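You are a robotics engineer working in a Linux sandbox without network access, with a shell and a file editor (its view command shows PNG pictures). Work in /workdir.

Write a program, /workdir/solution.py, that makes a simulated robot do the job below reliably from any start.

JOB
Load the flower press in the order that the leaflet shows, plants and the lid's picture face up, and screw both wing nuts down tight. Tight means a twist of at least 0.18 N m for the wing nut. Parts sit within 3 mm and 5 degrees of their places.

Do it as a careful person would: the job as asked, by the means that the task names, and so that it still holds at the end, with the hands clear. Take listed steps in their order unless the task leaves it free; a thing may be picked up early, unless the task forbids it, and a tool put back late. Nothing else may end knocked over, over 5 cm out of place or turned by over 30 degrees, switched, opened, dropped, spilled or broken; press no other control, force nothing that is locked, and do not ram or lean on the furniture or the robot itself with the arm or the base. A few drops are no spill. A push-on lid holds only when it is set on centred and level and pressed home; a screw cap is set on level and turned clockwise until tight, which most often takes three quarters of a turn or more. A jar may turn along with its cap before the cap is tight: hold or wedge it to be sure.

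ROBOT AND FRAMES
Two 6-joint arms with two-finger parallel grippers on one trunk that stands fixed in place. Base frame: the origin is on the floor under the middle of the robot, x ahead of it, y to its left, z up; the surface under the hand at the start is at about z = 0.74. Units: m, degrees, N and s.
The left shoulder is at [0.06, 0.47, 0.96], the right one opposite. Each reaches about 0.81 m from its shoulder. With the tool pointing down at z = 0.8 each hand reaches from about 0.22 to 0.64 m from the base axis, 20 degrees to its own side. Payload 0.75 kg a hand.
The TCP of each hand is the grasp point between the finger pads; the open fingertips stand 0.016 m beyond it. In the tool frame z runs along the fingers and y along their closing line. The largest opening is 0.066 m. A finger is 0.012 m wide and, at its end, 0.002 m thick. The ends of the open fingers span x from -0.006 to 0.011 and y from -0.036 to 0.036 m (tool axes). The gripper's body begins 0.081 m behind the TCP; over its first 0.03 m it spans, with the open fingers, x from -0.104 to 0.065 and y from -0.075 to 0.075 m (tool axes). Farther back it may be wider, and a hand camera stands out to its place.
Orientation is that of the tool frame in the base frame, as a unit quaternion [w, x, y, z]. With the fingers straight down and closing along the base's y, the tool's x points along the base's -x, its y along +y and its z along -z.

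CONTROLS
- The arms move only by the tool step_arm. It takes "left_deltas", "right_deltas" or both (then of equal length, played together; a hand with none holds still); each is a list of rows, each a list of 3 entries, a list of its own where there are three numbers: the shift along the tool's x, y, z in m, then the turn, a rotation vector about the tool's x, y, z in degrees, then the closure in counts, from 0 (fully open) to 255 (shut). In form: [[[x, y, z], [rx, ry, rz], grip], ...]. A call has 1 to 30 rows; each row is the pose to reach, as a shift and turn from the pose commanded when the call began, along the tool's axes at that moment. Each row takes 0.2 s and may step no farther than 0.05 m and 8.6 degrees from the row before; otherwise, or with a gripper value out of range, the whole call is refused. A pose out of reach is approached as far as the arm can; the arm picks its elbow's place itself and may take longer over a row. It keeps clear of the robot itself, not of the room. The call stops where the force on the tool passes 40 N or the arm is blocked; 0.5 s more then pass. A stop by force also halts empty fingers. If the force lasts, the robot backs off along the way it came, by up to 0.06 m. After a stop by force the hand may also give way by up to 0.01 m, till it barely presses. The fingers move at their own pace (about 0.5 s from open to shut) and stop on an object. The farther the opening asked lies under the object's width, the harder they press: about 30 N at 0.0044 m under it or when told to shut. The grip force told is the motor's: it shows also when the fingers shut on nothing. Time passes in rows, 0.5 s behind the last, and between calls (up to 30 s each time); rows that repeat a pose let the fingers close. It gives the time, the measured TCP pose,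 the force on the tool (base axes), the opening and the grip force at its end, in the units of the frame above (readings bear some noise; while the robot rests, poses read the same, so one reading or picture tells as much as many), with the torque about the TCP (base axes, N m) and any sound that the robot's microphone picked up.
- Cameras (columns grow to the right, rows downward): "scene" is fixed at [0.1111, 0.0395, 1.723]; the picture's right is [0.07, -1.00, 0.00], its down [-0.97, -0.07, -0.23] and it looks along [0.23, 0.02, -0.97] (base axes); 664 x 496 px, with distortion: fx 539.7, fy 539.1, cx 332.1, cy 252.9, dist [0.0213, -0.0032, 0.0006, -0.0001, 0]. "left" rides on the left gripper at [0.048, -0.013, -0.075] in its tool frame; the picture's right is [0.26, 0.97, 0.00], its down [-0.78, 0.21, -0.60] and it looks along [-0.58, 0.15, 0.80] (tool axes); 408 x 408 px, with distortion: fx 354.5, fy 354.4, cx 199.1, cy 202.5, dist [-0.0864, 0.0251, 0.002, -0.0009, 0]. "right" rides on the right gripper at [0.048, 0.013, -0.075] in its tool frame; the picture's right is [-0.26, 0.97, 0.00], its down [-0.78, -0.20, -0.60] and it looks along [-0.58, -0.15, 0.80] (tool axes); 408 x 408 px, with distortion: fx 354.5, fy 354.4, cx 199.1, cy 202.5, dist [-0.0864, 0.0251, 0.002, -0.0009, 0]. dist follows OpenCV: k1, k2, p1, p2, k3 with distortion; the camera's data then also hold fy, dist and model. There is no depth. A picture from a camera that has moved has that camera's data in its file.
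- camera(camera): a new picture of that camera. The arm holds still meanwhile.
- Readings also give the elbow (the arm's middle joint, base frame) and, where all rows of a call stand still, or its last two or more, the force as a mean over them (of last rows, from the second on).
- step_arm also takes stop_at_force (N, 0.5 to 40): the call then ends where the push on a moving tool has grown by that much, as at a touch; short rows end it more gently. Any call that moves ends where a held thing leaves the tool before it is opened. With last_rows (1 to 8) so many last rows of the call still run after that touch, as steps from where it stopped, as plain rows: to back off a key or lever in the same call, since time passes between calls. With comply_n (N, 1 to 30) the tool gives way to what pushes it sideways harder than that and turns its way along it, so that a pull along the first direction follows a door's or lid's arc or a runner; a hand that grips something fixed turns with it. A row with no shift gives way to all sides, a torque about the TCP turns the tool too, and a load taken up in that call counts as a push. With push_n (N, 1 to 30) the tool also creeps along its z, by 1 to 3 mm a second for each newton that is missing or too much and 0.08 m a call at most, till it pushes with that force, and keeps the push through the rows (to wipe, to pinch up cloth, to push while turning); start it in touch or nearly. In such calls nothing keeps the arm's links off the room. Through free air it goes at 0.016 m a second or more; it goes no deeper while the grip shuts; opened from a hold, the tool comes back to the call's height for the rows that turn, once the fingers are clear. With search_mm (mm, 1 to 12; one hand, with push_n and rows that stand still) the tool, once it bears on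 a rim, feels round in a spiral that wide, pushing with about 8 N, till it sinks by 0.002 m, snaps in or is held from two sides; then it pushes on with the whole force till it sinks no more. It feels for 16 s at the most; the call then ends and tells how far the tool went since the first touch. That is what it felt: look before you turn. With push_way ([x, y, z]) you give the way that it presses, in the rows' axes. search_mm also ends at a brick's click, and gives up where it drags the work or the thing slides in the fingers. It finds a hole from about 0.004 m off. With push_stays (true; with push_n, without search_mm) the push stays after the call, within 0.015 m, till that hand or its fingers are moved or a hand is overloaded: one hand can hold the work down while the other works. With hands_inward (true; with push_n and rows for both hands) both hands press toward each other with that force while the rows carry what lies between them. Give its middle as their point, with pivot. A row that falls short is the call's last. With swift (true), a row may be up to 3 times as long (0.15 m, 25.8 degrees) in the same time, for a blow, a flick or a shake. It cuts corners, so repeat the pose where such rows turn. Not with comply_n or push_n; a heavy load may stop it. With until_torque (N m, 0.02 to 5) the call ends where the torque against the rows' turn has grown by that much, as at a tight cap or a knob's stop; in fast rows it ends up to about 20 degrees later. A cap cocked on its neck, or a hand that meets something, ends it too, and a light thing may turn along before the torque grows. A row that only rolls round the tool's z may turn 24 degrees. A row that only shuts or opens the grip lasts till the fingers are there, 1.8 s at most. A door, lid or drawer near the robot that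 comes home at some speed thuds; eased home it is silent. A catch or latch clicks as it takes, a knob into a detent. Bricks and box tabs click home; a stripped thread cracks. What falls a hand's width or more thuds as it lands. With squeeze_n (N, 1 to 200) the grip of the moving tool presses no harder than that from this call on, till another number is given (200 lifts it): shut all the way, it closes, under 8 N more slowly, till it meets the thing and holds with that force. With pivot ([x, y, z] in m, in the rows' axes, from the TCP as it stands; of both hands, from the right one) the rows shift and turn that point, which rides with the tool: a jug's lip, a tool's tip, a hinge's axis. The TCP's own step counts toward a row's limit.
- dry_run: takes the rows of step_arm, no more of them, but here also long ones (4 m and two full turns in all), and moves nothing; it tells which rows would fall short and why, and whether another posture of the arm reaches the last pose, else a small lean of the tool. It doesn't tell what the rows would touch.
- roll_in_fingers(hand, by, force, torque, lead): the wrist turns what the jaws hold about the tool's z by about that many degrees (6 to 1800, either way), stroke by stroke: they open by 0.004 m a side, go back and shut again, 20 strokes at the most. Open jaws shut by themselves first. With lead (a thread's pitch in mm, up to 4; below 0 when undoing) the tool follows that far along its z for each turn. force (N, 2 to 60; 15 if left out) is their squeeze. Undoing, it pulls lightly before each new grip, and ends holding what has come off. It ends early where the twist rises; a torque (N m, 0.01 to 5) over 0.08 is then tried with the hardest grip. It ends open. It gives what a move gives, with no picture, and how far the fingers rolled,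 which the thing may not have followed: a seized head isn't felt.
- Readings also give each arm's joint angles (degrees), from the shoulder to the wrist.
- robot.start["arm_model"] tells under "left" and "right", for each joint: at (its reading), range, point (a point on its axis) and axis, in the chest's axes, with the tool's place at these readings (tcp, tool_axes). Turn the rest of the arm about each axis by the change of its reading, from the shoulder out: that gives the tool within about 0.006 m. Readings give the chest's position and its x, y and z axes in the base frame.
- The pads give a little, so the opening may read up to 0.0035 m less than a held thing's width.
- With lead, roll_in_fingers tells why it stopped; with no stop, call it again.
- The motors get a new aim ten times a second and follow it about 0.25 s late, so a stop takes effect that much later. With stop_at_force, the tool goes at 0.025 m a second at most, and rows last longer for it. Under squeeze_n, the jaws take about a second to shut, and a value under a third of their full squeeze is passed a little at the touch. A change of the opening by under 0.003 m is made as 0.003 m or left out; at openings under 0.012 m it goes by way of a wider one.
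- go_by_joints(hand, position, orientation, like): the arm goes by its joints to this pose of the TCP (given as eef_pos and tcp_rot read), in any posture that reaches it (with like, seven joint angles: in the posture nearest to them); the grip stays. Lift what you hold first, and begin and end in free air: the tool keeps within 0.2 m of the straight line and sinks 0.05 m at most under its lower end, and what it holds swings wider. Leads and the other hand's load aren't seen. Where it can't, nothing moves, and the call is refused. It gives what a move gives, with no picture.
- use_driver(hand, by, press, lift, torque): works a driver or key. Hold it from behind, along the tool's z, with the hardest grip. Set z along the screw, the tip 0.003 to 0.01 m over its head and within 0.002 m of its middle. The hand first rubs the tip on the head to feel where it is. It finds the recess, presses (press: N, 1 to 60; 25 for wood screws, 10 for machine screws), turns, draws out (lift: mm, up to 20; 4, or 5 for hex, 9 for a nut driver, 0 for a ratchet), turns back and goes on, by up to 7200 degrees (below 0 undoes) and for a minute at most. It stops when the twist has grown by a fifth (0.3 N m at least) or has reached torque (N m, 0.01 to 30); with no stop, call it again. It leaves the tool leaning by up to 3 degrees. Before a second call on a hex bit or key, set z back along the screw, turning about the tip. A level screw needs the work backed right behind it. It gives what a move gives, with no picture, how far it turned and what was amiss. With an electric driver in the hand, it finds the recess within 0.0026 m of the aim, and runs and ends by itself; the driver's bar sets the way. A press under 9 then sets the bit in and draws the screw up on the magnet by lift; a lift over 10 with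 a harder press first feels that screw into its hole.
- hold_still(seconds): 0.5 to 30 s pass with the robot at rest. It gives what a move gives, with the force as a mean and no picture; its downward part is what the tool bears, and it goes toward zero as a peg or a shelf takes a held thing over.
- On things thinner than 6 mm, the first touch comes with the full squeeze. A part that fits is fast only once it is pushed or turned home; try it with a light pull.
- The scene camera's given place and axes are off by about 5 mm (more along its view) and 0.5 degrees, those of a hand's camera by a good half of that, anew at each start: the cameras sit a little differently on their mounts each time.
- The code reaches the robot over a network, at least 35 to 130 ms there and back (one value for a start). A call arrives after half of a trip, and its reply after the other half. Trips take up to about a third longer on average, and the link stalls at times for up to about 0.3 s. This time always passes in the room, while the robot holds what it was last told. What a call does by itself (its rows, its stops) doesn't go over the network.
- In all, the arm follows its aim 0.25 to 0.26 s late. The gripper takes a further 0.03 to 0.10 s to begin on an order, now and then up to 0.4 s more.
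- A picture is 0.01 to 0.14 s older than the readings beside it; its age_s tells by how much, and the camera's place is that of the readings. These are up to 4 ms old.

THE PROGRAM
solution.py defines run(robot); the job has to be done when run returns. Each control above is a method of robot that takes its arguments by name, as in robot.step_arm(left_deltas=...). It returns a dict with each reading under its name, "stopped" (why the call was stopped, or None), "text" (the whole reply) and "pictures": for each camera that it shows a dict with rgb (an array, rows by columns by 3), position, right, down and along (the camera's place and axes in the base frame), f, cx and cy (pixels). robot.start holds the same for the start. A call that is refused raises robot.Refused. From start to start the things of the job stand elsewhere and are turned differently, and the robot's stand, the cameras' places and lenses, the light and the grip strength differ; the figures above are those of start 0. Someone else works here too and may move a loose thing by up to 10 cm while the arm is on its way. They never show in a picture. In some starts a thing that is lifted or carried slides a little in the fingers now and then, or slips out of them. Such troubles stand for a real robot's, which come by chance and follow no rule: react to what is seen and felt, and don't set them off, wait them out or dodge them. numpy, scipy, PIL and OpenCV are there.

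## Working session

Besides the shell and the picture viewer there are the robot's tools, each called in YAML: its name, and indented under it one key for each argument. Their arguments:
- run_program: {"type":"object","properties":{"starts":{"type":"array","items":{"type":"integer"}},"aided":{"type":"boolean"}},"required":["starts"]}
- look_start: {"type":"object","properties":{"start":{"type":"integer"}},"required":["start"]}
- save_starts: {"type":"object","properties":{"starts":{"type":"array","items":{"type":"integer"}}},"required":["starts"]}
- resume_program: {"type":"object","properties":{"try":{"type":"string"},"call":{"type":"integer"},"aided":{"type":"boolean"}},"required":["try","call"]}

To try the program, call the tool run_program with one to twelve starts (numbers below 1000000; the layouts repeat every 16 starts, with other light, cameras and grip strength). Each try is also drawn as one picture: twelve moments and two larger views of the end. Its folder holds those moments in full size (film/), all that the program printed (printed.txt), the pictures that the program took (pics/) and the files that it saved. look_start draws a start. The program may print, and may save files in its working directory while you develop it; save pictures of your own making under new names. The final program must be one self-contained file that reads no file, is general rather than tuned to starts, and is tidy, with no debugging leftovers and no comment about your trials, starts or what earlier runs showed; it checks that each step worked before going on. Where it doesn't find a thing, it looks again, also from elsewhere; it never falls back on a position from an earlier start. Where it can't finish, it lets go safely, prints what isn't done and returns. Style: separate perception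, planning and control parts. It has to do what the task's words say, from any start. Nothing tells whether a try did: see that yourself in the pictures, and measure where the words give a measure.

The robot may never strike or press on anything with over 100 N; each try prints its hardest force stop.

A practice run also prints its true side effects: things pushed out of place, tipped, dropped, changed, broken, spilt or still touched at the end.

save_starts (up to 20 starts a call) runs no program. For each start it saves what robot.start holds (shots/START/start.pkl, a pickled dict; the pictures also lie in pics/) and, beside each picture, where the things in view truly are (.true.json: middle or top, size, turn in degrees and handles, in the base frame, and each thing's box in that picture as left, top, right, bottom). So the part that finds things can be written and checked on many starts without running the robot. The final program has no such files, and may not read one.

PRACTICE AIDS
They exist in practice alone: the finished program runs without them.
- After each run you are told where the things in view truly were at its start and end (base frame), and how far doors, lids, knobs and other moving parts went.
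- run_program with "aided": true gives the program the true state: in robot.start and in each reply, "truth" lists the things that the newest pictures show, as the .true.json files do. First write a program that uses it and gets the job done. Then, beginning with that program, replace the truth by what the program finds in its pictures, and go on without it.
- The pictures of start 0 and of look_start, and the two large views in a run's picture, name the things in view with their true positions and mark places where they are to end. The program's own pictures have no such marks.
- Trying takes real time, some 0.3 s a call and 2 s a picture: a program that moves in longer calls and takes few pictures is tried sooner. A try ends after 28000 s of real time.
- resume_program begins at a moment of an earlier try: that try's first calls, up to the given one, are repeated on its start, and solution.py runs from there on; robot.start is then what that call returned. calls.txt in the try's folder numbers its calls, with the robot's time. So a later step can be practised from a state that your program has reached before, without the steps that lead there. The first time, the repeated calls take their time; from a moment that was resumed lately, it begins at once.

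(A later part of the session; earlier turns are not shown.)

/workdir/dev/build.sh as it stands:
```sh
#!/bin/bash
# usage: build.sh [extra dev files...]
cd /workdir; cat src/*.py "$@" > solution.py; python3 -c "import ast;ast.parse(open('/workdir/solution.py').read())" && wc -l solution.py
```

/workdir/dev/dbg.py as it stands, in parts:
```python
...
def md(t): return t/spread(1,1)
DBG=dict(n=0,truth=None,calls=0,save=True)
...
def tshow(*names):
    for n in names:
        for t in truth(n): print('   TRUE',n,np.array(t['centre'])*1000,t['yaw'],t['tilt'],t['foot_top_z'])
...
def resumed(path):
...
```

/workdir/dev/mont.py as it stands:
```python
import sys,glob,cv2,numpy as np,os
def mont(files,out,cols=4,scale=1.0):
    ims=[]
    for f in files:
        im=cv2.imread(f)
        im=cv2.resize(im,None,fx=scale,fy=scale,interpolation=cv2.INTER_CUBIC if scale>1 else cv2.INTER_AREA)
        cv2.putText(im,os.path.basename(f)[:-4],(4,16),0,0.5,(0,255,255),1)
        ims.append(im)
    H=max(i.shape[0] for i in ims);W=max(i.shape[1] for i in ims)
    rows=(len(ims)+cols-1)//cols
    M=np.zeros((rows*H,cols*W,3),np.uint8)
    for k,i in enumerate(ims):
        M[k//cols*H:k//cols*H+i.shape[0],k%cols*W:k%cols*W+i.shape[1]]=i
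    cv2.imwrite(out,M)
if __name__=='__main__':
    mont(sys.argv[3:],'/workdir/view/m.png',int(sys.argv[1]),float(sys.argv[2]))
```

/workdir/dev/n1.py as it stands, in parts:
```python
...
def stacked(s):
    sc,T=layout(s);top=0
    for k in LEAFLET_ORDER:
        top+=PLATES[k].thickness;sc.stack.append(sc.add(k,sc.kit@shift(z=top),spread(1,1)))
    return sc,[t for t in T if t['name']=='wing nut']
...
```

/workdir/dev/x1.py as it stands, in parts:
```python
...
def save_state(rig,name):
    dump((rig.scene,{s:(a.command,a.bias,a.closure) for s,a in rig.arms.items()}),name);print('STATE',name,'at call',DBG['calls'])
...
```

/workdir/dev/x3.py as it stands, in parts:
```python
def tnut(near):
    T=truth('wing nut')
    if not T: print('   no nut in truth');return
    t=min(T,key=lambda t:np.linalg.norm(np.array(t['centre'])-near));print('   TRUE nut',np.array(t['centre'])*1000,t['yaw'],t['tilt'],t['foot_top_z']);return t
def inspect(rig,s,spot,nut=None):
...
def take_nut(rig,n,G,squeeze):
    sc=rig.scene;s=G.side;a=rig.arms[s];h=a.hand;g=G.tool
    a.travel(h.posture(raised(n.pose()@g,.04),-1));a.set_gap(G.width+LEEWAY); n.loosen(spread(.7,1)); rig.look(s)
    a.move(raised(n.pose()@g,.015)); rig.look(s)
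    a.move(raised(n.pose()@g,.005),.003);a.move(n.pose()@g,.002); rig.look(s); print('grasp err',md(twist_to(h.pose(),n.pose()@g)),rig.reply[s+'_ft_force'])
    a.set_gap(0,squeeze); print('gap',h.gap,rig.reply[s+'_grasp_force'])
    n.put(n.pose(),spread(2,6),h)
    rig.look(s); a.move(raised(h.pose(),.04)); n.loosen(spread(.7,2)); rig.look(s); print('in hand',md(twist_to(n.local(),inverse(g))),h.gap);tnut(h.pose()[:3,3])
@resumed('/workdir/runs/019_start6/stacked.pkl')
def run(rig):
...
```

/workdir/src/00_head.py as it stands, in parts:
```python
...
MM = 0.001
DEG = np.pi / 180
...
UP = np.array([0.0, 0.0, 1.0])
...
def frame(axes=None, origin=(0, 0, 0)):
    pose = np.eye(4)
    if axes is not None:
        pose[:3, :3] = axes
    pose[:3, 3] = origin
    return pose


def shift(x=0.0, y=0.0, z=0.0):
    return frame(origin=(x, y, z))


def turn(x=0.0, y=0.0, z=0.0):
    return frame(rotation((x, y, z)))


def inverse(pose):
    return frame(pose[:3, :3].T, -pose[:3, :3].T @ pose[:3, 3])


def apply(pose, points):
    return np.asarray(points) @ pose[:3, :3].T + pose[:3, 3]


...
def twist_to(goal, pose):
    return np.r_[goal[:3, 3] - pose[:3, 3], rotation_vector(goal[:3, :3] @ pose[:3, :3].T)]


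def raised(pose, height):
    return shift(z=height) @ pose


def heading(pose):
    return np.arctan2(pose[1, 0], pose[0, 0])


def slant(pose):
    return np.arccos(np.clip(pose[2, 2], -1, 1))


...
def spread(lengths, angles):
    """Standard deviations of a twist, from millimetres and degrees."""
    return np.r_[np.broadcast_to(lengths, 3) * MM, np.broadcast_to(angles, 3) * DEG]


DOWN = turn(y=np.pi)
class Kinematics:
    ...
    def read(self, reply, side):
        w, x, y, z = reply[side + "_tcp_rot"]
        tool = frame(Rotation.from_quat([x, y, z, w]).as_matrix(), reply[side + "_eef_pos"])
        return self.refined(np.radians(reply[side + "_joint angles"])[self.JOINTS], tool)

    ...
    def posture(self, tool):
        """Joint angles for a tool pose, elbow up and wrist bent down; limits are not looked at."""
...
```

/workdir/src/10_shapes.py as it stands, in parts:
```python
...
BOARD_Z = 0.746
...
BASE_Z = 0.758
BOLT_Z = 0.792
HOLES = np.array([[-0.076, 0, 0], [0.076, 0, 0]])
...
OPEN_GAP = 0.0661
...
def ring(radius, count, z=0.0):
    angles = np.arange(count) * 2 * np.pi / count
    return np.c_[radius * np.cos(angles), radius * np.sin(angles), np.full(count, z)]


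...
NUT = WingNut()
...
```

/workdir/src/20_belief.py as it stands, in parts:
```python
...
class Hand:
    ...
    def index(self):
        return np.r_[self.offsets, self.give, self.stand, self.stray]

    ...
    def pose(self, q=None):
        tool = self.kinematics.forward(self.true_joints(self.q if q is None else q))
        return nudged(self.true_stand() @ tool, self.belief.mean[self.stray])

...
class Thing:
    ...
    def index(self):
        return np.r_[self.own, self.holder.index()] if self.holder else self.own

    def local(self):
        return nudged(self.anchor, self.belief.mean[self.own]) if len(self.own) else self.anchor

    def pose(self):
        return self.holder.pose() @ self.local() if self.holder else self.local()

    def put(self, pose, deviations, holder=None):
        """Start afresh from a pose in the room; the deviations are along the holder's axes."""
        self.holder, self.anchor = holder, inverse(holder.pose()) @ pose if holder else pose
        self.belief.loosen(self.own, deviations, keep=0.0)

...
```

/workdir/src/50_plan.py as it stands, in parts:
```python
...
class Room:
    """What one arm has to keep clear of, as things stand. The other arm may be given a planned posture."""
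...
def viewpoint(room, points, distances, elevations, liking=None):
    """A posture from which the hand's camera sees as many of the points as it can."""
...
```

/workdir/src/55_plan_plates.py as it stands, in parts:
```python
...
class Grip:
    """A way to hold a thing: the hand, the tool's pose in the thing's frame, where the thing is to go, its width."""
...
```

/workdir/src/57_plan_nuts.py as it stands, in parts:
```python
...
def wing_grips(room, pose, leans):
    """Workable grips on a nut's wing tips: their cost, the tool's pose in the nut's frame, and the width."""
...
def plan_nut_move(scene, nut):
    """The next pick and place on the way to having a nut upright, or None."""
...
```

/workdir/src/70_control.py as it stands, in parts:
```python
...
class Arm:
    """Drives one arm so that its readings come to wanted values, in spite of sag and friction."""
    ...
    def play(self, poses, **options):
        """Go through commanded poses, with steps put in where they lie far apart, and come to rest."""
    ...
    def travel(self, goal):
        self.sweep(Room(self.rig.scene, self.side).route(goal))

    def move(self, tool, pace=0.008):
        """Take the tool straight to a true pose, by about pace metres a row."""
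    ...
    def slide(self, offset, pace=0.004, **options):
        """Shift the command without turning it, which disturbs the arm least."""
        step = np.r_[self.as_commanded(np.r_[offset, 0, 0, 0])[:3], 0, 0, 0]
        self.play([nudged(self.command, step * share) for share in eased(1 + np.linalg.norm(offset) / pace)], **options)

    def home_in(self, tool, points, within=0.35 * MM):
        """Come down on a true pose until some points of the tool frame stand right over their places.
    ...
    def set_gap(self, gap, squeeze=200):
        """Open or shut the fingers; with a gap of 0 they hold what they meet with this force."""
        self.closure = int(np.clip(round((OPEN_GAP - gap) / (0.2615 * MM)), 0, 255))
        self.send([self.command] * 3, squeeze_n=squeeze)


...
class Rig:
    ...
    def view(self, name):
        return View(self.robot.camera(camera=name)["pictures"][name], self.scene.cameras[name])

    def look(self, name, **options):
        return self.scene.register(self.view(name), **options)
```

resume_program:
  try: "019_start6"
  call: 231
  aided: true

```text
start 6: the program ran to its end; ended at 525 s after 36 calls; force stops 0; side effects: none; picture: runs/020_start6/film.png
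truly, at the start (base frame, m): flower press base middle [0.505, 0.205, 0.769], turned -90.0 degrees; corrugated card middle [0.33, 0.32, 0.757], turned -89.0 degrees; pansy blotter middle [0.33, 0.09, 0.756], turned -91.0 degrees; corrugated card middle [0.418, 0.32, 0.757], turned -91.0 degrees; fern blotter middle [0.418, 0.09, 0.756], turned -89.0 degrees; corrugated card middle [0.59, 0.32, 0.757], turned -89.0 degrees; flower press lid middle [0.59, 0.09, 0.761], turned -91.0 degrees; wing nut middle [0.514, 0.338, 0.753], turned -130.0 degrees; wing nut middle [0.446, -0.043, 0.747], turned 105.0 degrees; flower press board middle [0.455, 0.205, 0.747], turned -90.0 degrees; flower press leaflet middle [0.74, 0.205, 0.873], turned -90.0 degrees
truly, at the end (base frame, m): flower press base middle [0.505, 0.205, 0.769], turned -90.0 degrees; corrugated card middle [0.505, 0.204, 0.76], turned -90.0 degrees; corrugated card middle [0.504, 0.205, 0.766], turned -90.0 degrees; fern blotter middle [0.504, 0.204, 0.769], turned -90.0 degrees; corrugated card middle [0.505, 0.204, 0.771], turned -90.0 degrees; flower press lid middle [0.504, 0.205, 0.779], turned -90.0 degrees; wing nut middle [0.374, 0.207, 0.756], turned 91.0 degrees; wing nut middle [0.446, -0.043, 0.747], turned 105.0 degrees; flower press board middle [0.455, 0.205, 0.747], turned -90.0 degrees; flower press leaflet middle [0.74, 0.205, 0.873], turned -90.0 degrees
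nut match 0.92 [514.61 338.69 754.26] tilt 118.34681466186665 low 746.4182216939981
   TRUE nut [514. 338. 753.] -130.0 118 [0.741, 0.765]
plan left 36.00000000036306 54.421139860401844 27.99999999999883 [0.37 0.2  0.75]
grasp err [-0.8  -1.2   1.1  -0.81  0.42 -0.11] [-2.4, 0.0, 2.7]
gap 0.0388 12.6
   pic 8 left call 248 FAILED
   pic 9 left call 250 FAILED
in hand [-1.98 -1.05  0.08  0.93 -0.19  0.26] 0.0388
   TRUE nut [514. 334. 791.] -131.0 97 [0.78, 0.803]
   TRUE nut [376. 206. 757.] 92.0 7 [0.745, 0.769]
[-0.51  0.42  0.17 -0.11  0.17  0.2 ] [-3.2, 2.3, 5.7]
nut match 0.93 [374.38 206.77 756.2 ] tilt 2.0477142762157716 low 745.9215891381218
   TRUE nut [374. 207. 756.] 91.0 0 [0.746, 0.767]
STATE upright at call 267
```

```bash
cd /workdir/runs/020_start6; python3 ../../dev/mont.py 3 0.7 v00{6,7,8,9}* v01{0,1}*
```

```text
(no output)
```

View /workdir/view/m.png

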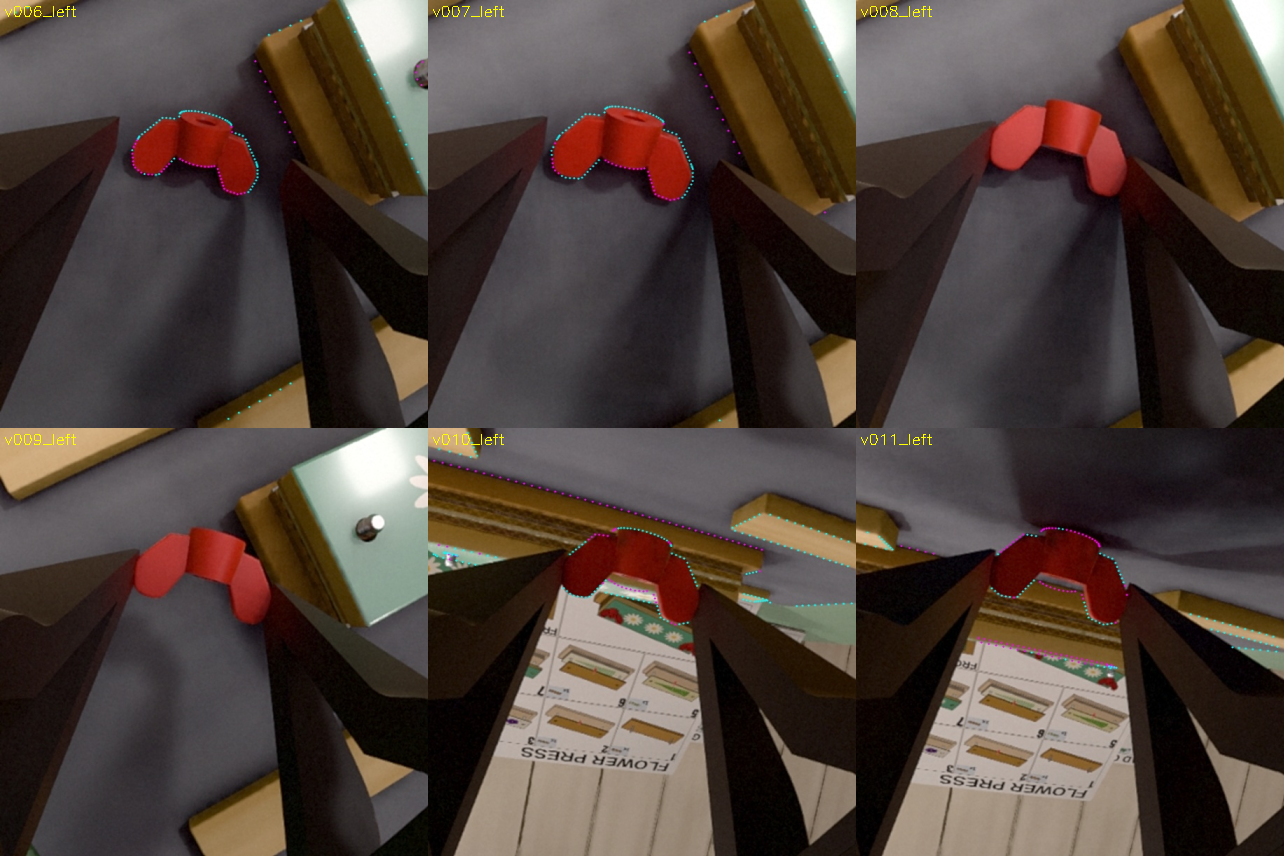

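```bash
cd /workdir; python3 - <<'EOF'
s=open('/workdir/dev/x3.py').read()
open('/workdir/dev/x3.py','w').write(s[:s.index('@resumed')])
EOF
cat > dev/x4.py <<'EOF'
@resumed('/workdir/runs/020_start6/upright.pkl')
def run(rig):
    sc=rig.scene;DBG['calls']=267;s='left';o='right';a=rig.arms[s];h=a.hand;n=sc.loose[-1]
    N=n.pose();n.put(shift(*N[:2,3],BOARD_Z)@turn(z=heading(N)),spread((1,1,.2),(.3,.3,2)))
    gs=wing_grips(Room(sc,s,ignore=[n]),n.pose(),[0]);c,g,w=min(gs,key=lambda g:g[0]);print(g[:3,3])
    take_nut(rig,n,Grip(s,g,None,w),20)
    tip=lambda: apply(sc.base.pose(),HOLES[0])+[0,0,BOLT_Z-BASE_Z]
    opts=[(y,h.posture(frame(origin=tip())@turn(z=y*DEG)@inverse(n.local()))) for y in range(0,360,30)]
    print([(y,int(q[5]/DEG)) for y,q in opts if q is not None])
    y=min([(y,q) for y,q in opts if q is not None],key=lambda e:abs(e[1][5]+100*DEG))[0]
    hover=lambda dz: frame(origin=tip()+dz*UP)@turn(z=y*DEG)@inverse(n.local())
    a.travel(h.posture(hover(.02)));rig.look(s)
    rig.arms[o].travel(viewpoint(Room(sc,o),tip()+np.r_[ring(.02,8,.03),ring(.02,8,0)],(.2,.25,.3,.36),(25,35,45)))
    rig.look(o);a.move(hover(.007))
    def err(): return (n.pose()[:3,3]-tip())/MM,slant(n.pose())/DEG
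    for it in range(3):
        rig.look(o);rig.look(s);print(' seen',*err())
        if it and abs(err()[0][:2]).max()<.4: break
        a.home_in(hover(.003),n.local()[None,:3,3]);print(' homed',*err())
    tnut(tip());save_state(rig,'hover')
    def rep(tag):
        r=rig.reply;print(tag,*err(),'roll %.0f'%(h.q[5]/DEG),'F',r[s+'_ft_force'],'T',r[s+'_ft_torque'],'gap',h.gap,[l for l in r['text'].split('\n') if 'sound' in l.lower() or 'hear' in l.lower()]);rig.look(o);tnut(tip());tshow('flower press base')
    for i in range(3): a.slide(np.array([0,0,-.003]),.0015);rep('down')
    for i in range(3):
        a.play([a.command@turn(z=k*7.5*DEG) for k in range(1,11)]);rep('turn')
    a.set_gap(.056);n.put(n.pose(),spread(1,3));rep('open');a.move(raised(h.pose(),.03));rep('up');save_state(rig,'on')
EOF
dev/build.sh dev/dbg.py dev/x1.py dev/x3.py dev/x4.py
```

```text
1520 solution.py
```

resume_program:
  try: "020_start6"
  call: 267
  aided: true

```text
start 6: the program ran to its end; ended at 662 s after 69 calls; force stops 0; side effects: none; picture: runs/021_start6/film.png
truly, at the start (base frame, m): flower press base middle [0.505, 0.205, 0.769], turned -90.0 degrees; corrugated card middle [0.33, 0.32, 0.757], turned -89.0 degrees; pansy blotter middle [0.33, 0.09, 0.756], turned -91.0 degrees; corrugated card middle [0.418, 0.32, 0.757], turned -91.0 degrees; fern blotter middle [0.418, 0.09, 0.756], turned -89.0 degrees; corrugated card middle [0.59, 0.32, 0.757], turned -89.0 degrees; flower press lid middle [0.59, 0.09, 0.761], turned -91.0 degrees; wing nut middle [0.514, 0.338, 0.753], turned -130.0 degrees; wing nut middle [0.446, -0.043, 0.747], turned 105.0 degrees; flower press board middle [0.455, 0.205, 0.747], turned -90.0 degrees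; flower press leaflet middle [0.74, 0.205, 0.873], turned -90.0 degrees
truly, at the end (base frame, m): flower press base middle [0.505, 0.205, 0.769], turned -90.0 degrees; corrugated card middle [0.505, 0.205, 0.76], turned -90.0 degrees; pansy blotter middle [0.505, 0.204, 0.763], turned -90.0 degrees; corrugated card middle [0.504, 0.205, 0.766], turned -90.0 degrees; fern blotter middle [0.504, 0.204, 0.769], turned -90.0 degrees; corrugated card middle [0.505, 0.204, 0.771], turned -90.0 degrees; flower press lid middle [0.505, 0.206, 0.779], turned -90.0 degrees; wing nut middle [0.374, 0.205, 0.756], turned 94.0 degrees; flower press board middle [0.455, 0.205, 0.747], turned -90.0 degrees; flower press leaflet middle [0.74, 0.205, 0.873], turned -90.0 degrees
   pic 5 left call 280 FAILED
in hand [-8.51 23.1   7.51 -9.28  5.36 -0.69] 0.0
   TRUE nut [374. 205. 756.] 94.0 0 [0.746, 0.767]
[(0, -72), (30, -44), (60, -14), (90, 18), (120, 54), (150, 90), (180, 123), (210, 152), (270, -153), (300, -126), (330, -100)]
   pic 6 left call 283 FAILED
   pic 9 left call 289 FAILED
 seen [-43.6   22.81 -49.18] 3.587044433745903
 homed [-0.27  0.03  2.91] 0.028196566545404884
 seen [-0.06  1.06  3.2 ] 0.16907628240820743
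 homed [ 0.37 -0.39  2.67] 0.26543352974582757
 seen [ 0.47 -0.13  2.55] 0.2995510837810283
 homed [-0.17 -0.53  3.01] 0.14466782353385815
   TRUE nut [374. 205. 756.] 94.0 0 [0.746, 0.767]
STATE hover at call 320
down [ 0.04 -1.06  0.21] 0.12737993483441543 roll -99 F [-1.9, 1.3, 1.4] T [-0.01, -0.01, -0.07] gap 0.0 []
   TRUE nut [374. 205. 756.] 94.0 0 [0.746, 0.767]
   TRUE flower press base [505. 205. 769.] -90.0 0 [0.746, 0.792]
down [-0.41 -1.98 -2.32] 0.1712185090265259 roll -99 F [-1.4, 0.3, 0.3] T [0.01, -0.01, -0.01] gap 0.0 []
   TRUE nut [374. 205. 756.] 94.0 0 [0.746, 0.767]
   TRUE flower press base [505. 205. 769.] -90.0 0 [0.746, 0.792]
down [-1.01 -2.98 -5.19] 0.28722122219492024 roll -99 F [-1.8, 1.3, -0.5] T [0.01, 0.04, -0.06] gap 0.0 []
   TRUE nut [374. 205. 756.] 94.0 0 [0.746, 0.767]
   TRUE flower press base [505. 205. 769.] -90.0 0 [0.746, 0.792]
turn [-29.59  -9.5   -2.37] 13.053712309005839 roll -174 F [-1.6, 0.6, 0.3] T [0.04, -0.01, 0.01] gap 0.0 []
   TRUE nut [374. 205. 756.] 94.0 0 [0.746, 0.767]
   TRUE flower press base [505. 205. 769.] -90.0 0 [0.746, 0.792]
turn [-30.11 -10.18  -2.1 ] 13.193052904644158 roll -175 F [-2.2, 0.8, 0.6] T [-0.05, -0.02, 0.07] gap 0.0 []
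   TRUE nut [374. 205. 756.] 94.0 0 [0.746, 0.767]
   TRUE flower press base [505. 205. 769.] -90.0 0 [0.746, 0.792]
turn [-30.23 -10.59  -2.39] 13.192585862439778 roll -175 F [-2.1, 0.8, 0.2] T [0.0, -0.03, 0.04] gap 0.0 []
   TRUE nut [374. 205. 756.] 94.0 0 [0.746, 0.767]
   TRUE flower press base [505. 205. 769.] -90.0 0 [0.746, 0.792]
open [-30.87 -10.78  -2.45] 13.101643114571818 roll -175 F [-2.1, 0.7, 0.5] T [0.01, 0.02, 0.02] gap 0.0561 []
   TRUE nut [374. 205. 756.] 94.0 0 [0.746, 0.767]
   TRUE flower press base [505. 205. 769.] -90.0 0 [0.746, 0.792]
up [-30.87 -10.78  -2.45] 13.101643114571818 roll -20 F [-4.1, 1.9, 0.5] T [0.01, -0.06, -0.01] gap 0.0561 []
   TRUE nut [374. 205. 756.] 94.0 0 [0.746, 0.767]
   TRUE flower press base [505. 205. 769.] -90.0 0 [0.746, 0.792]
STATE on at call 336
```

```bash
cd /workdir/runs/021_start6; head -8 printed.txt; python3 ../../dev/mont.py 4 0.55 v00{1,2,3,4}*
```

```text
[-0.   -0.    0.02]
grasp err [-10.28 -17.9   10.3   -9.76  -4.4    2.08] [-1.7, 2.0, 1.0]
gap 0.0 0.1
   pic 5 left call 280 FAILED
in hand [-8.51 23.1   7.51 -9.28  5.36 -0.69] 0.0
   TRUE nut [374. 205. 756.] 94.0 0 [0.746, 0.767]
[(0, -72), (30, -44), (60, -14), (90, 18), (120, 54), (150, 90), (180, 123), (210, 152), (270, -153), (300, -126), (330, -100)]
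   pic 6 left call 283 FAILED
```

View /workdir/view/m.png

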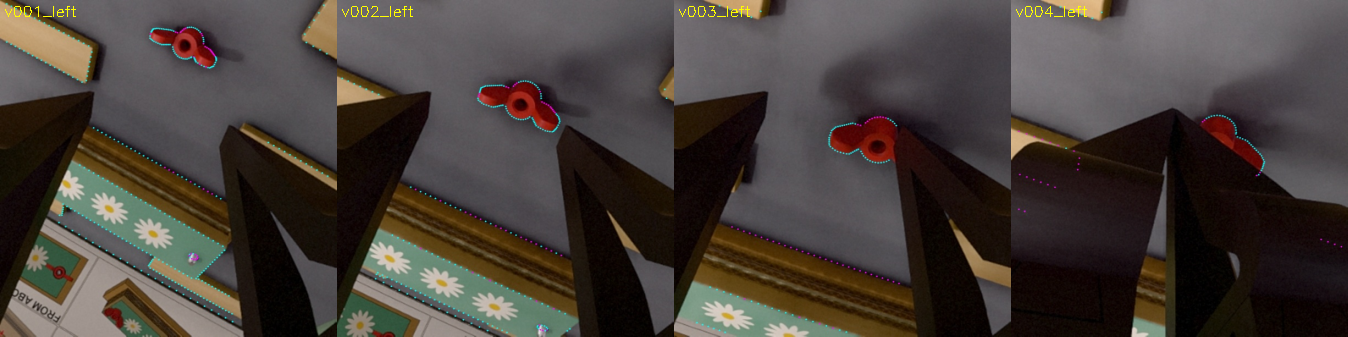

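```bash
cd /workdir; cat >> dev/dbg.py <<'EOF'
_send=Arm.send
def send(self,poses,**o):
    st=_send(self,poses,**o);r=self.rig.reply
    with open('moves.txt','a') as f: f.write('%d %s n%d q %s cmd-q %s F %s gap %.1f %s\n'%(DBG['calls'],self.side[0],len(poses),self.hand.q/DEG,(self.kinematics.posture(poses[-1])-self.hand.q)/DEG,r[self.side+'_ft_force'],self.hand.gap*1000,' '.join(l for l in r['text'].split('\n') if not l.startswith(('left_','right_','time_s','chest')))[:300]))
    return st
Arm.send=send
EOF
sed -i "s/^    tip=lambda/    if h.gap<.03: return\n    tip=lambda/" dev/x4.py; dev/build.sh dev/dbg.py dev/x1.py dev/x3.py dev/x4.py
```

```text
1527 solution.py
```

resume_program:
  try: "020_start6"
  call: 267
  aided: true

```text
start 6: the program ran to its end; ended at 552 s after 13 calls; force stops 0; side effects: none; picture: runs/022_start6/film.png
truly, at the start (base frame, m): flower press base middle [0.505, 0.205, 0.769], turned -90.0 degrees; corrugated card middle [0.33, 0.32, 0.757], turned -89.0 degrees; pansy blotter middle [0.33, 0.09, 0.756], turned -91.0 degrees; corrugated card middle [0.418, 0.32, 0.757], turned -91.0 degrees; fern blotter middle [0.418, 0.09, 0.756], turned -89.0 degrees; corrugated card middle [0.59, 0.32, 0.757], turned -89.0 degrees; flower press lid middle [0.59, 0.09, 0.761], turned -91.0 degrees; wing nut middle [0.514, 0.338, 0.753], turned -130.0 degrees; wing nut middle [0.446, -0.043, 0.747], turned 105.0 degrees; flower press board middle [0.455, 0.205, 0.747], turned -90.0 degrees; flower press leaflet middle [0.74, 0.205, 0.873], turned -90.0 degrees
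truly, at the end (base frame, m): flower press base middle [0.505, 0.205, 0.769], turned -90.0 degrees; corrugated card middle [0.505, 0.204, 0.76], turned -90.0 degrees; corrugated card middle [0.504, 0.205, 0.766], turned -90.0 degrees; fern blotter middle [0.504, 0.204, 0.769], turned -90.0 degrees; corrugated card middle [0.505, 0.204, 0.771], turned -90.0 degrees; flower press lid middle [0.504, 0.205, 0.779], turned -90.0 degrees; wing nut middle [0.373, 0.205, 0.756], turned 99.0 degrees; wing nut middle [0.446, -0.043, 0.747], turned 105.0 degrees; flower press board middle [0.455, 0.205, 0.747], turned -90.0 degrees; flower press leaflet middle [0.74, 0.205, 0.873], turned -90.0 degrees
[-0.   -0.    0.02]
grasp err [ -9.93 -17.35  10.14 -10.05  -4.46   2.11] [-2.0, 2.0, 1.2]
gap 0.0 0.2
   pic 5 left call 280 FAILED
in hand [-9.14 20.54  7.22 -9.19  6.54  8.4 ] 0.0
   TRUE nut [373. 205. 756.] 99.0 0 [0.746, 0.767]
```

```bash
cd /workdir/runs/$(ls /workdir/runs | tail -1); head -12 moves.txt
```

```text
268 l n24 q [ 39.9   12.71 119.91  -3.79  39.04  15.11] cmd-q [  6.45  18.   -20.45 -15.46  20.89   2.18] F [0.3, -1.9, -1.0] gap 65.8 left joints allow a turn about the tool's z of: [190.0, -160.0]
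269 l n10 q [ 30.72  12.73 120.33  23.28  33.59  20.49] cmd-q [  8.52  17.61 -22.41 -27.98  19.63  17.65] F [1.1, -0.7, 0.6] gap 65.8 left joints allow a turn about the tool's z of: [190.0, -150.0]
270 l n3 q [ 30.61  12.74 120.34  23.62  33.78  20.5 ] cmd-q [  8.63  17.59 -22.42 -28.32  19.45  17.64] F [-0.6, -0.5, 0.6] gap 49.8 left joints allow a turn about the tool's z of: [190.0, -150.0]
272 l n12 q [ 35.3   20.66 116.6   17.77  33.03  27.39] cmd-q [  6.68  16.82 -20.98 -25.16  20.19  13.73] F [-2.9, 1.1, 0.2] gap 49.8 left joints allow a turn about the tool's z of: [200.0, -140.0]
274 l n14 q [ 38.44  24.53 112.67  12.47  35.05  33.49] cmd-q [  5.88  17.08 -20.19 -22.08  20.45   9.78] F [-2.2, 2.5, 0.6] gap 49.8 left joints allow a turn about the tool's z of: [210.0, -140.0]
275 l n18 q [ 39.27  27.5  110.22   8.21  36.32  38.5 ] cmd-q [  5.39  17.15 -20.1  -20.21  20.86   7.19] F [-2.0, 2.0, 1.2] gap 49.8 left joints allow a turn about the tool's z of: [210.0, -130.0]
277 l n3 q [ 39.39  27.74 109.82   8.19  36.91  38.57] cmd-q [  5.27  16.91 -19.7  -20.19  20.28   7.11] F [-1.2, 1.7, 0.2] gap 0.0 left joints allow a turn about the tool's z of: [210.0, -130.0]
279 l n8 q [ 38.25  18.16 115.11  15.83  34.    34.13] cmd-q [  6.64  17.51 -21.02 -22.97  20.21  11.32] F [1.7, -2.1, -1.3] gap 0.0 left joints allow a turn about the tool's z of: [210.0, -140.0]
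```

```bash
cd /workdir; sed -i "s/'time_s','chest'/'time_s','chest','left joints allow','right joints allow'/" dev/dbg.py; cat > dev/x5.py <<'EOF'
@resumed('/workdir/runs/019_start6/stacked.pkl')
def run(rig):
    sc=rig.scene;DBG['calls']=231;s='left';a=rig.arms[s];h=a.hand
    rig.view('scene');spot=np.array([.514,.338,.753])
    n=inspect(rig,s,spot)
    for k in range(3):
        if slant(n.pose())<.2: break
        G=plan_nut_move(sc,n);print('plan',G.side,slant(n.pose()@G.tool@DOWN)/DEG,slant(G.goal@G.tool@DOWN)/DEG,slant(G.goal)/DEG,G.goal[:3,3])
        take_nut(rig,n,G,15)
        T=G.goal@G.tool;low=apply(T@n.local(),NUT.corners)[:,2].min()-apply(G.goal,NUT.corners)[:,2].min();T=raised(T,max(-low,0)+.001)
        a.travel(h.posture(raised(T,.04),-1));rig.look(s);a.move(raised(T,.008));a.move(T,.002);rig.look(s);tnut(T[:3,3]);print(md(twist_to(h.pose(),T)),rig.reply[s+'_ft_force'])
        a.set_gap(.056);n.put(G.goal,spread(3,10));a.move(raised(h.pose(),.04));a.set_gap(OPEN_GAP)
        inspect(rig,s,apply(G.goal,NUT.middle),n)
    save_state(rig,'upright')
EOF
dev/build.sh dev/dbg.py dev/x1.py dev/x3.py dev/x5.py
```

```text
1514 solution.py
```

resume_program:
  try: "019_start6"
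  call: 231
  aided: true

```text
start 6: the program ran to its end; ended at 533 s after 37 calls; force stops 0; side effects: none; picture: runs/023_start6/film.png
truly, at the start (base frame, m): flower press base middle [0.505, 0.205, 0.769], turned -90.0 degrees; corrugated card middle [0.33, 0.32, 0.757], turned -89.0 degrees; pansy blotter middle [0.33, 0.09, 0.756], turned -91.0 degrees; corrugated card middle [0.418, 0.32, 0.757], turned -91.0 degrees; fern blotter middle [0.418, 0.09, 0.756], turned -89.0 degrees; corrugated card middle [0.59, 0.32, 0.757], turned -89.0 degrees; flower press lid middle [0.59, 0.09, 0.761], turned -91.0 degrees; wing nut middle [0.514, 0.338, 0.753], turned -130.0 degrees; wing nut middle [0.446, -0.043, 0.747], turned 105.0 degrees; flower press board middle [0.455, 0.205, 0.747], turned -90.0 degrees; flower press leaflet middle [0.74, 0.205, 0.873], turned -90.0 degrees
truly, at the end (base frame, m): flower press base middle [0.505, 0.205, 0.769], turned -90.0 degrees; corrugated card middle [0.505, 0.204, 0.76], turned -90.0 degrees; pansy blotter middle [0.505, 0.204, 0.763], turned -90.0 degrees; corrugated card middle [0.504, 0.205, 0.766], turned -90.0 degrees; fern blotter middle [0.504, 0.204, 0.769], turned -90.0 degrees; corrugated card middle [0.505, 0.204, 0.771], turned -90.0 degrees; flower press lid middle [0.504, 0.205, 0.779], turned -90.0 degrees; wing nut middle [0.506, 0.396, 0.756], turned 0.0 degrees; wing nut middle [0.446, -0.043, 0.747], turned 105.0 degrees; flower press board middle [0.455, 0.205, 0.747], turned -90.0 degrees; flower press leaflet middle [0.74, 0.205, 0.873], turned -90.0 degrees; giraffe leaflet middle [0.939, 0.43, 0.873], turned -90.0 degrees
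nut match 0.92 [514.47 338.67 753.82] tilt 114.6000253445721 low 746.4056740493332
   TRUE nut [514. 338. 753.] -130.0 118 [0.741, 0.765]
plan left 36.00000000036937 58.615655506207666 19.999999999999417 [0.5  0.4  0.75]
grasp err [-0.28 -1.25  0.24 -0.13  0.9  -0.25] [-2.2, 0.4, 1.3]
gap 0.0389 12.9
in hand [-0.96  0.59 -1.32 -0.22  1.46  0.15] 0.0389
   TRUE nut [513. 338. 793.] -130.0 118 [0.781, 0.805]
   pic 11 left call 257 FAILED
   TRUE nut [505. 391. 760.] -1.0 21 [0.747, 0.773]
[ 0.26 -0.96 -0.58 -0.16 -0.01 -0.29] [-3.2, -1.3, 1.8]
nut match 0.91 [505.59 396.08 756.2 ] tilt 1.7843553009004096 low 745.959980815911
   TRUE nut [506. 396. 756.] 0.0 0 [0.746, 0.767]
STATE upright at call 268
```

```bash
cd /workdir/runs/$(ls /workdir/runs | tail -1); cut -c1-260 moves.txt
```

```text
233 l n24 q [-3.19 39.35 90.88 52.34 71.06 26.93] cmd-q [-0.43  0.21 -0.05 -0.07 -0.17 -0.01] F [-3.5, -0.5, 0.4] gap 66.0 
235 l n15 q [-4.98 60.9  56.18 51.98 98.83 64.3 ] cmd-q [-0.46  0.01  0.22 -0.14 -0.03 -0.01] F [-4.6, 0.0, 0.9] gap 66.0 
238 l n24 q [  4.69  17.61 121.54  65.1   29.18  85.37] cmd-q [ 0.25 -0.82  0.76  0.37 -0.32  0.17] F [2.6, -0.5, -1.4] gap 66.0 
239 l n10 q [  7.66  26.32 117.74  75.39  20.31  80.69] cmd-q [ 0.28  0.33 -0.21  0.3  -0.43 -0.48] F [-2.8, -0.3, 1.3] gap 66.0 
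240 l n3 q [  7.82  26.35 117.71  76.82  19.8   79.52] cmd-q [ 0.11  0.3  -0.18 -1.12  0.08  0.7 ] F [-1.7, 0.2, 1.7] gap 50.0 
242 l n4 q [  8.04  30.02 117.72  89.09  19.22  66.89] cmd-q [ 0.22  0.39 -0.2   0.03 -0.24 -0.29] F [-2.2, 1.5, 1.3] gap 50.0 
244 l n5 q [  8.02  31.63 118.35 100.01  19.84  55.52] cmd-q [-0.41  0.55  0.8   1.52  0.34 -1.84] F [0.5, 0.4, 0.9] gap 50.0 
245 l n4 q [  8.01  32.62 118.13 103.1   20.37  52.28] cmd-q [-0.45  0.49 -0.06  1.52  0.16 -1.81] F [-2.2, 0.4, 1.3] gap 50.0 
247 l n3 q [  7.83  32.63 117.98 103.01  20.5   52.  ] cmd-q [-0.28  0.48  0.09  1.61  0.03 -1.53] F [-2.3, -0.1, 1.8] gap 38.9 
249 l n7 q [  7.86  25.96 118.77  86.01  20.05  70.23] cmd-q [-0.02 -0.84  0.54  0.02  0.22 -0.37] F [2.3, -1.0, -1.3] gap 38.9 
251 l n24 q [ -0.56  25.12 113.84  69.91  42.78   2.89] cmd-q [-0.49  0.38 -0.34  0.    0.06 -0.87] F [-2.1, 0.7, 0.8] gap 38.9 
252 l n24 q [ -13.59   40.38   93.37   57.7    80.17 -129.23] cmd-q [-0.53  0.21 -0.38 -0.52  0.11 -0.36] F [-2.7, -1.2, 1.2] gap 38.9 
253 l n8 q [ -12.49   45.97   89.22   58.49   79.24 -134.54] cmd-q [ 0.05  0.3  -0.48 -0.18  0.01 -0.15] F [-2.7, 0.5, 1.2] gap 38.9 
255 l n5 q [ -12.41   50.36   87.61   58.71   77.89 -136.09] cmd-q [-0.42  0.33 -0.36 -0.24 -0.18 -0.52] F [-3.2, -1.2, 2.4] gap 38.9 
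256 l n6 q [ -12.4    51.78   86.88   58.64   77.66 -137.01] cmd-q [-0.57  0.07 -0.04 -0.48 -0.38 -0.35] F [-3.2, -1.3, 1.8] gap 38.9 
258 l n3 q [ -12.41   51.78   86.67   58.31   77.62 -137.01] cmd-q [-0.56  0.07  0.16 -0.15 -0.34 -0.35] F [-3.5, -0.6, 1.7] gap 55.9 
259 l n7 q [ -12.45   46.51   88.01   57.42   80.09 -133.71] cmd-q [-0.27 -1.48  0.98 -0.38 -0.33  0.22] F [2.7, 0.4, -1.2] gap 55.9 
260 l n3 q [ -12.44   46.19   88.45   57.43   79.76 -133.5 ] cmd-q [-0.28 -1.16  0.54 -0.39  0.01  0.  ] F [3.6, 1.4, -1.9] gap 66.0 
261 l n24 q [ 24.81  27.51 103.02 -34.21  72.97 -88.53] cmd-q [ 0.09 -0.88  0.76 -0.43 -0.24  0.23] F [3.0, -1.5, -0.9] gap 66.0 
262 l n13 q [ 29.38  37.27  93.73 -53.84  69.06 -81.84] cmd-q [-0.23  0.26 -0.08 -0.26 -0.34 -0.14] F [-1.7, 0.5, 1.8] gap 66.0 
264 l n24 q [  7.68  39.06  87.75  -5.63  84.41 -41.91] cmd-q [-0.37  0.28 -0.07 -0.05 -0.1   0.41] F [-3.6, -0.4, 1.7] gap 66.0 
265 l n24 q [-13.33  51.87  74.05  48.1   97.12   6.72] cmd-q [-0.14  0.02  0.17 -0.05 -0.38 -0.05] F [-3.4, -0.9, 1.6] gap 66.0 
266 l n1 q [-13.34  51.91  73.97  48.19  97.1    6.7 ] cmd-q [-0.13 -0.02  0.24 -0.14 -0.36 -0.02] F [-3.2, -1.4, 0.5] gap 66.0 
```

```bash
cd /workdir/runs; wc -l 019_start6/calls.txt 020_start6/calls.txt 023_start6/calls.txt; sed -n '229,234p' 020_start6/calls.txt; tail -4 020_start6/calls.txt; head -3 022_start6/calls.txt;  tail -16 022_start6/calls.txt | head -5
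```

```text
  231 019_start6/calls.txt
  267 020_start6/calls.txt
  268 023_start6/calls.txt
  766 total
229 447.9 s step_arm
230 453.3 s step_arm
231 457.1 s step_arm
232 457.2 s camera
233 462.9 s step_arm
234 462.9 s camera
264 523.1 s step_arm
265 524.7 s step_arm
266 524.7 s camera
267 525.4 s camera
1 3.7 s step_arm
2 9.1 s step_arm
3 10.3 s step_arm
265 524.7 s step_arm
266 524.7 s camera
267 525.4 s camera
268 531.1 s step_arm
269 533.7 s step_arm
```

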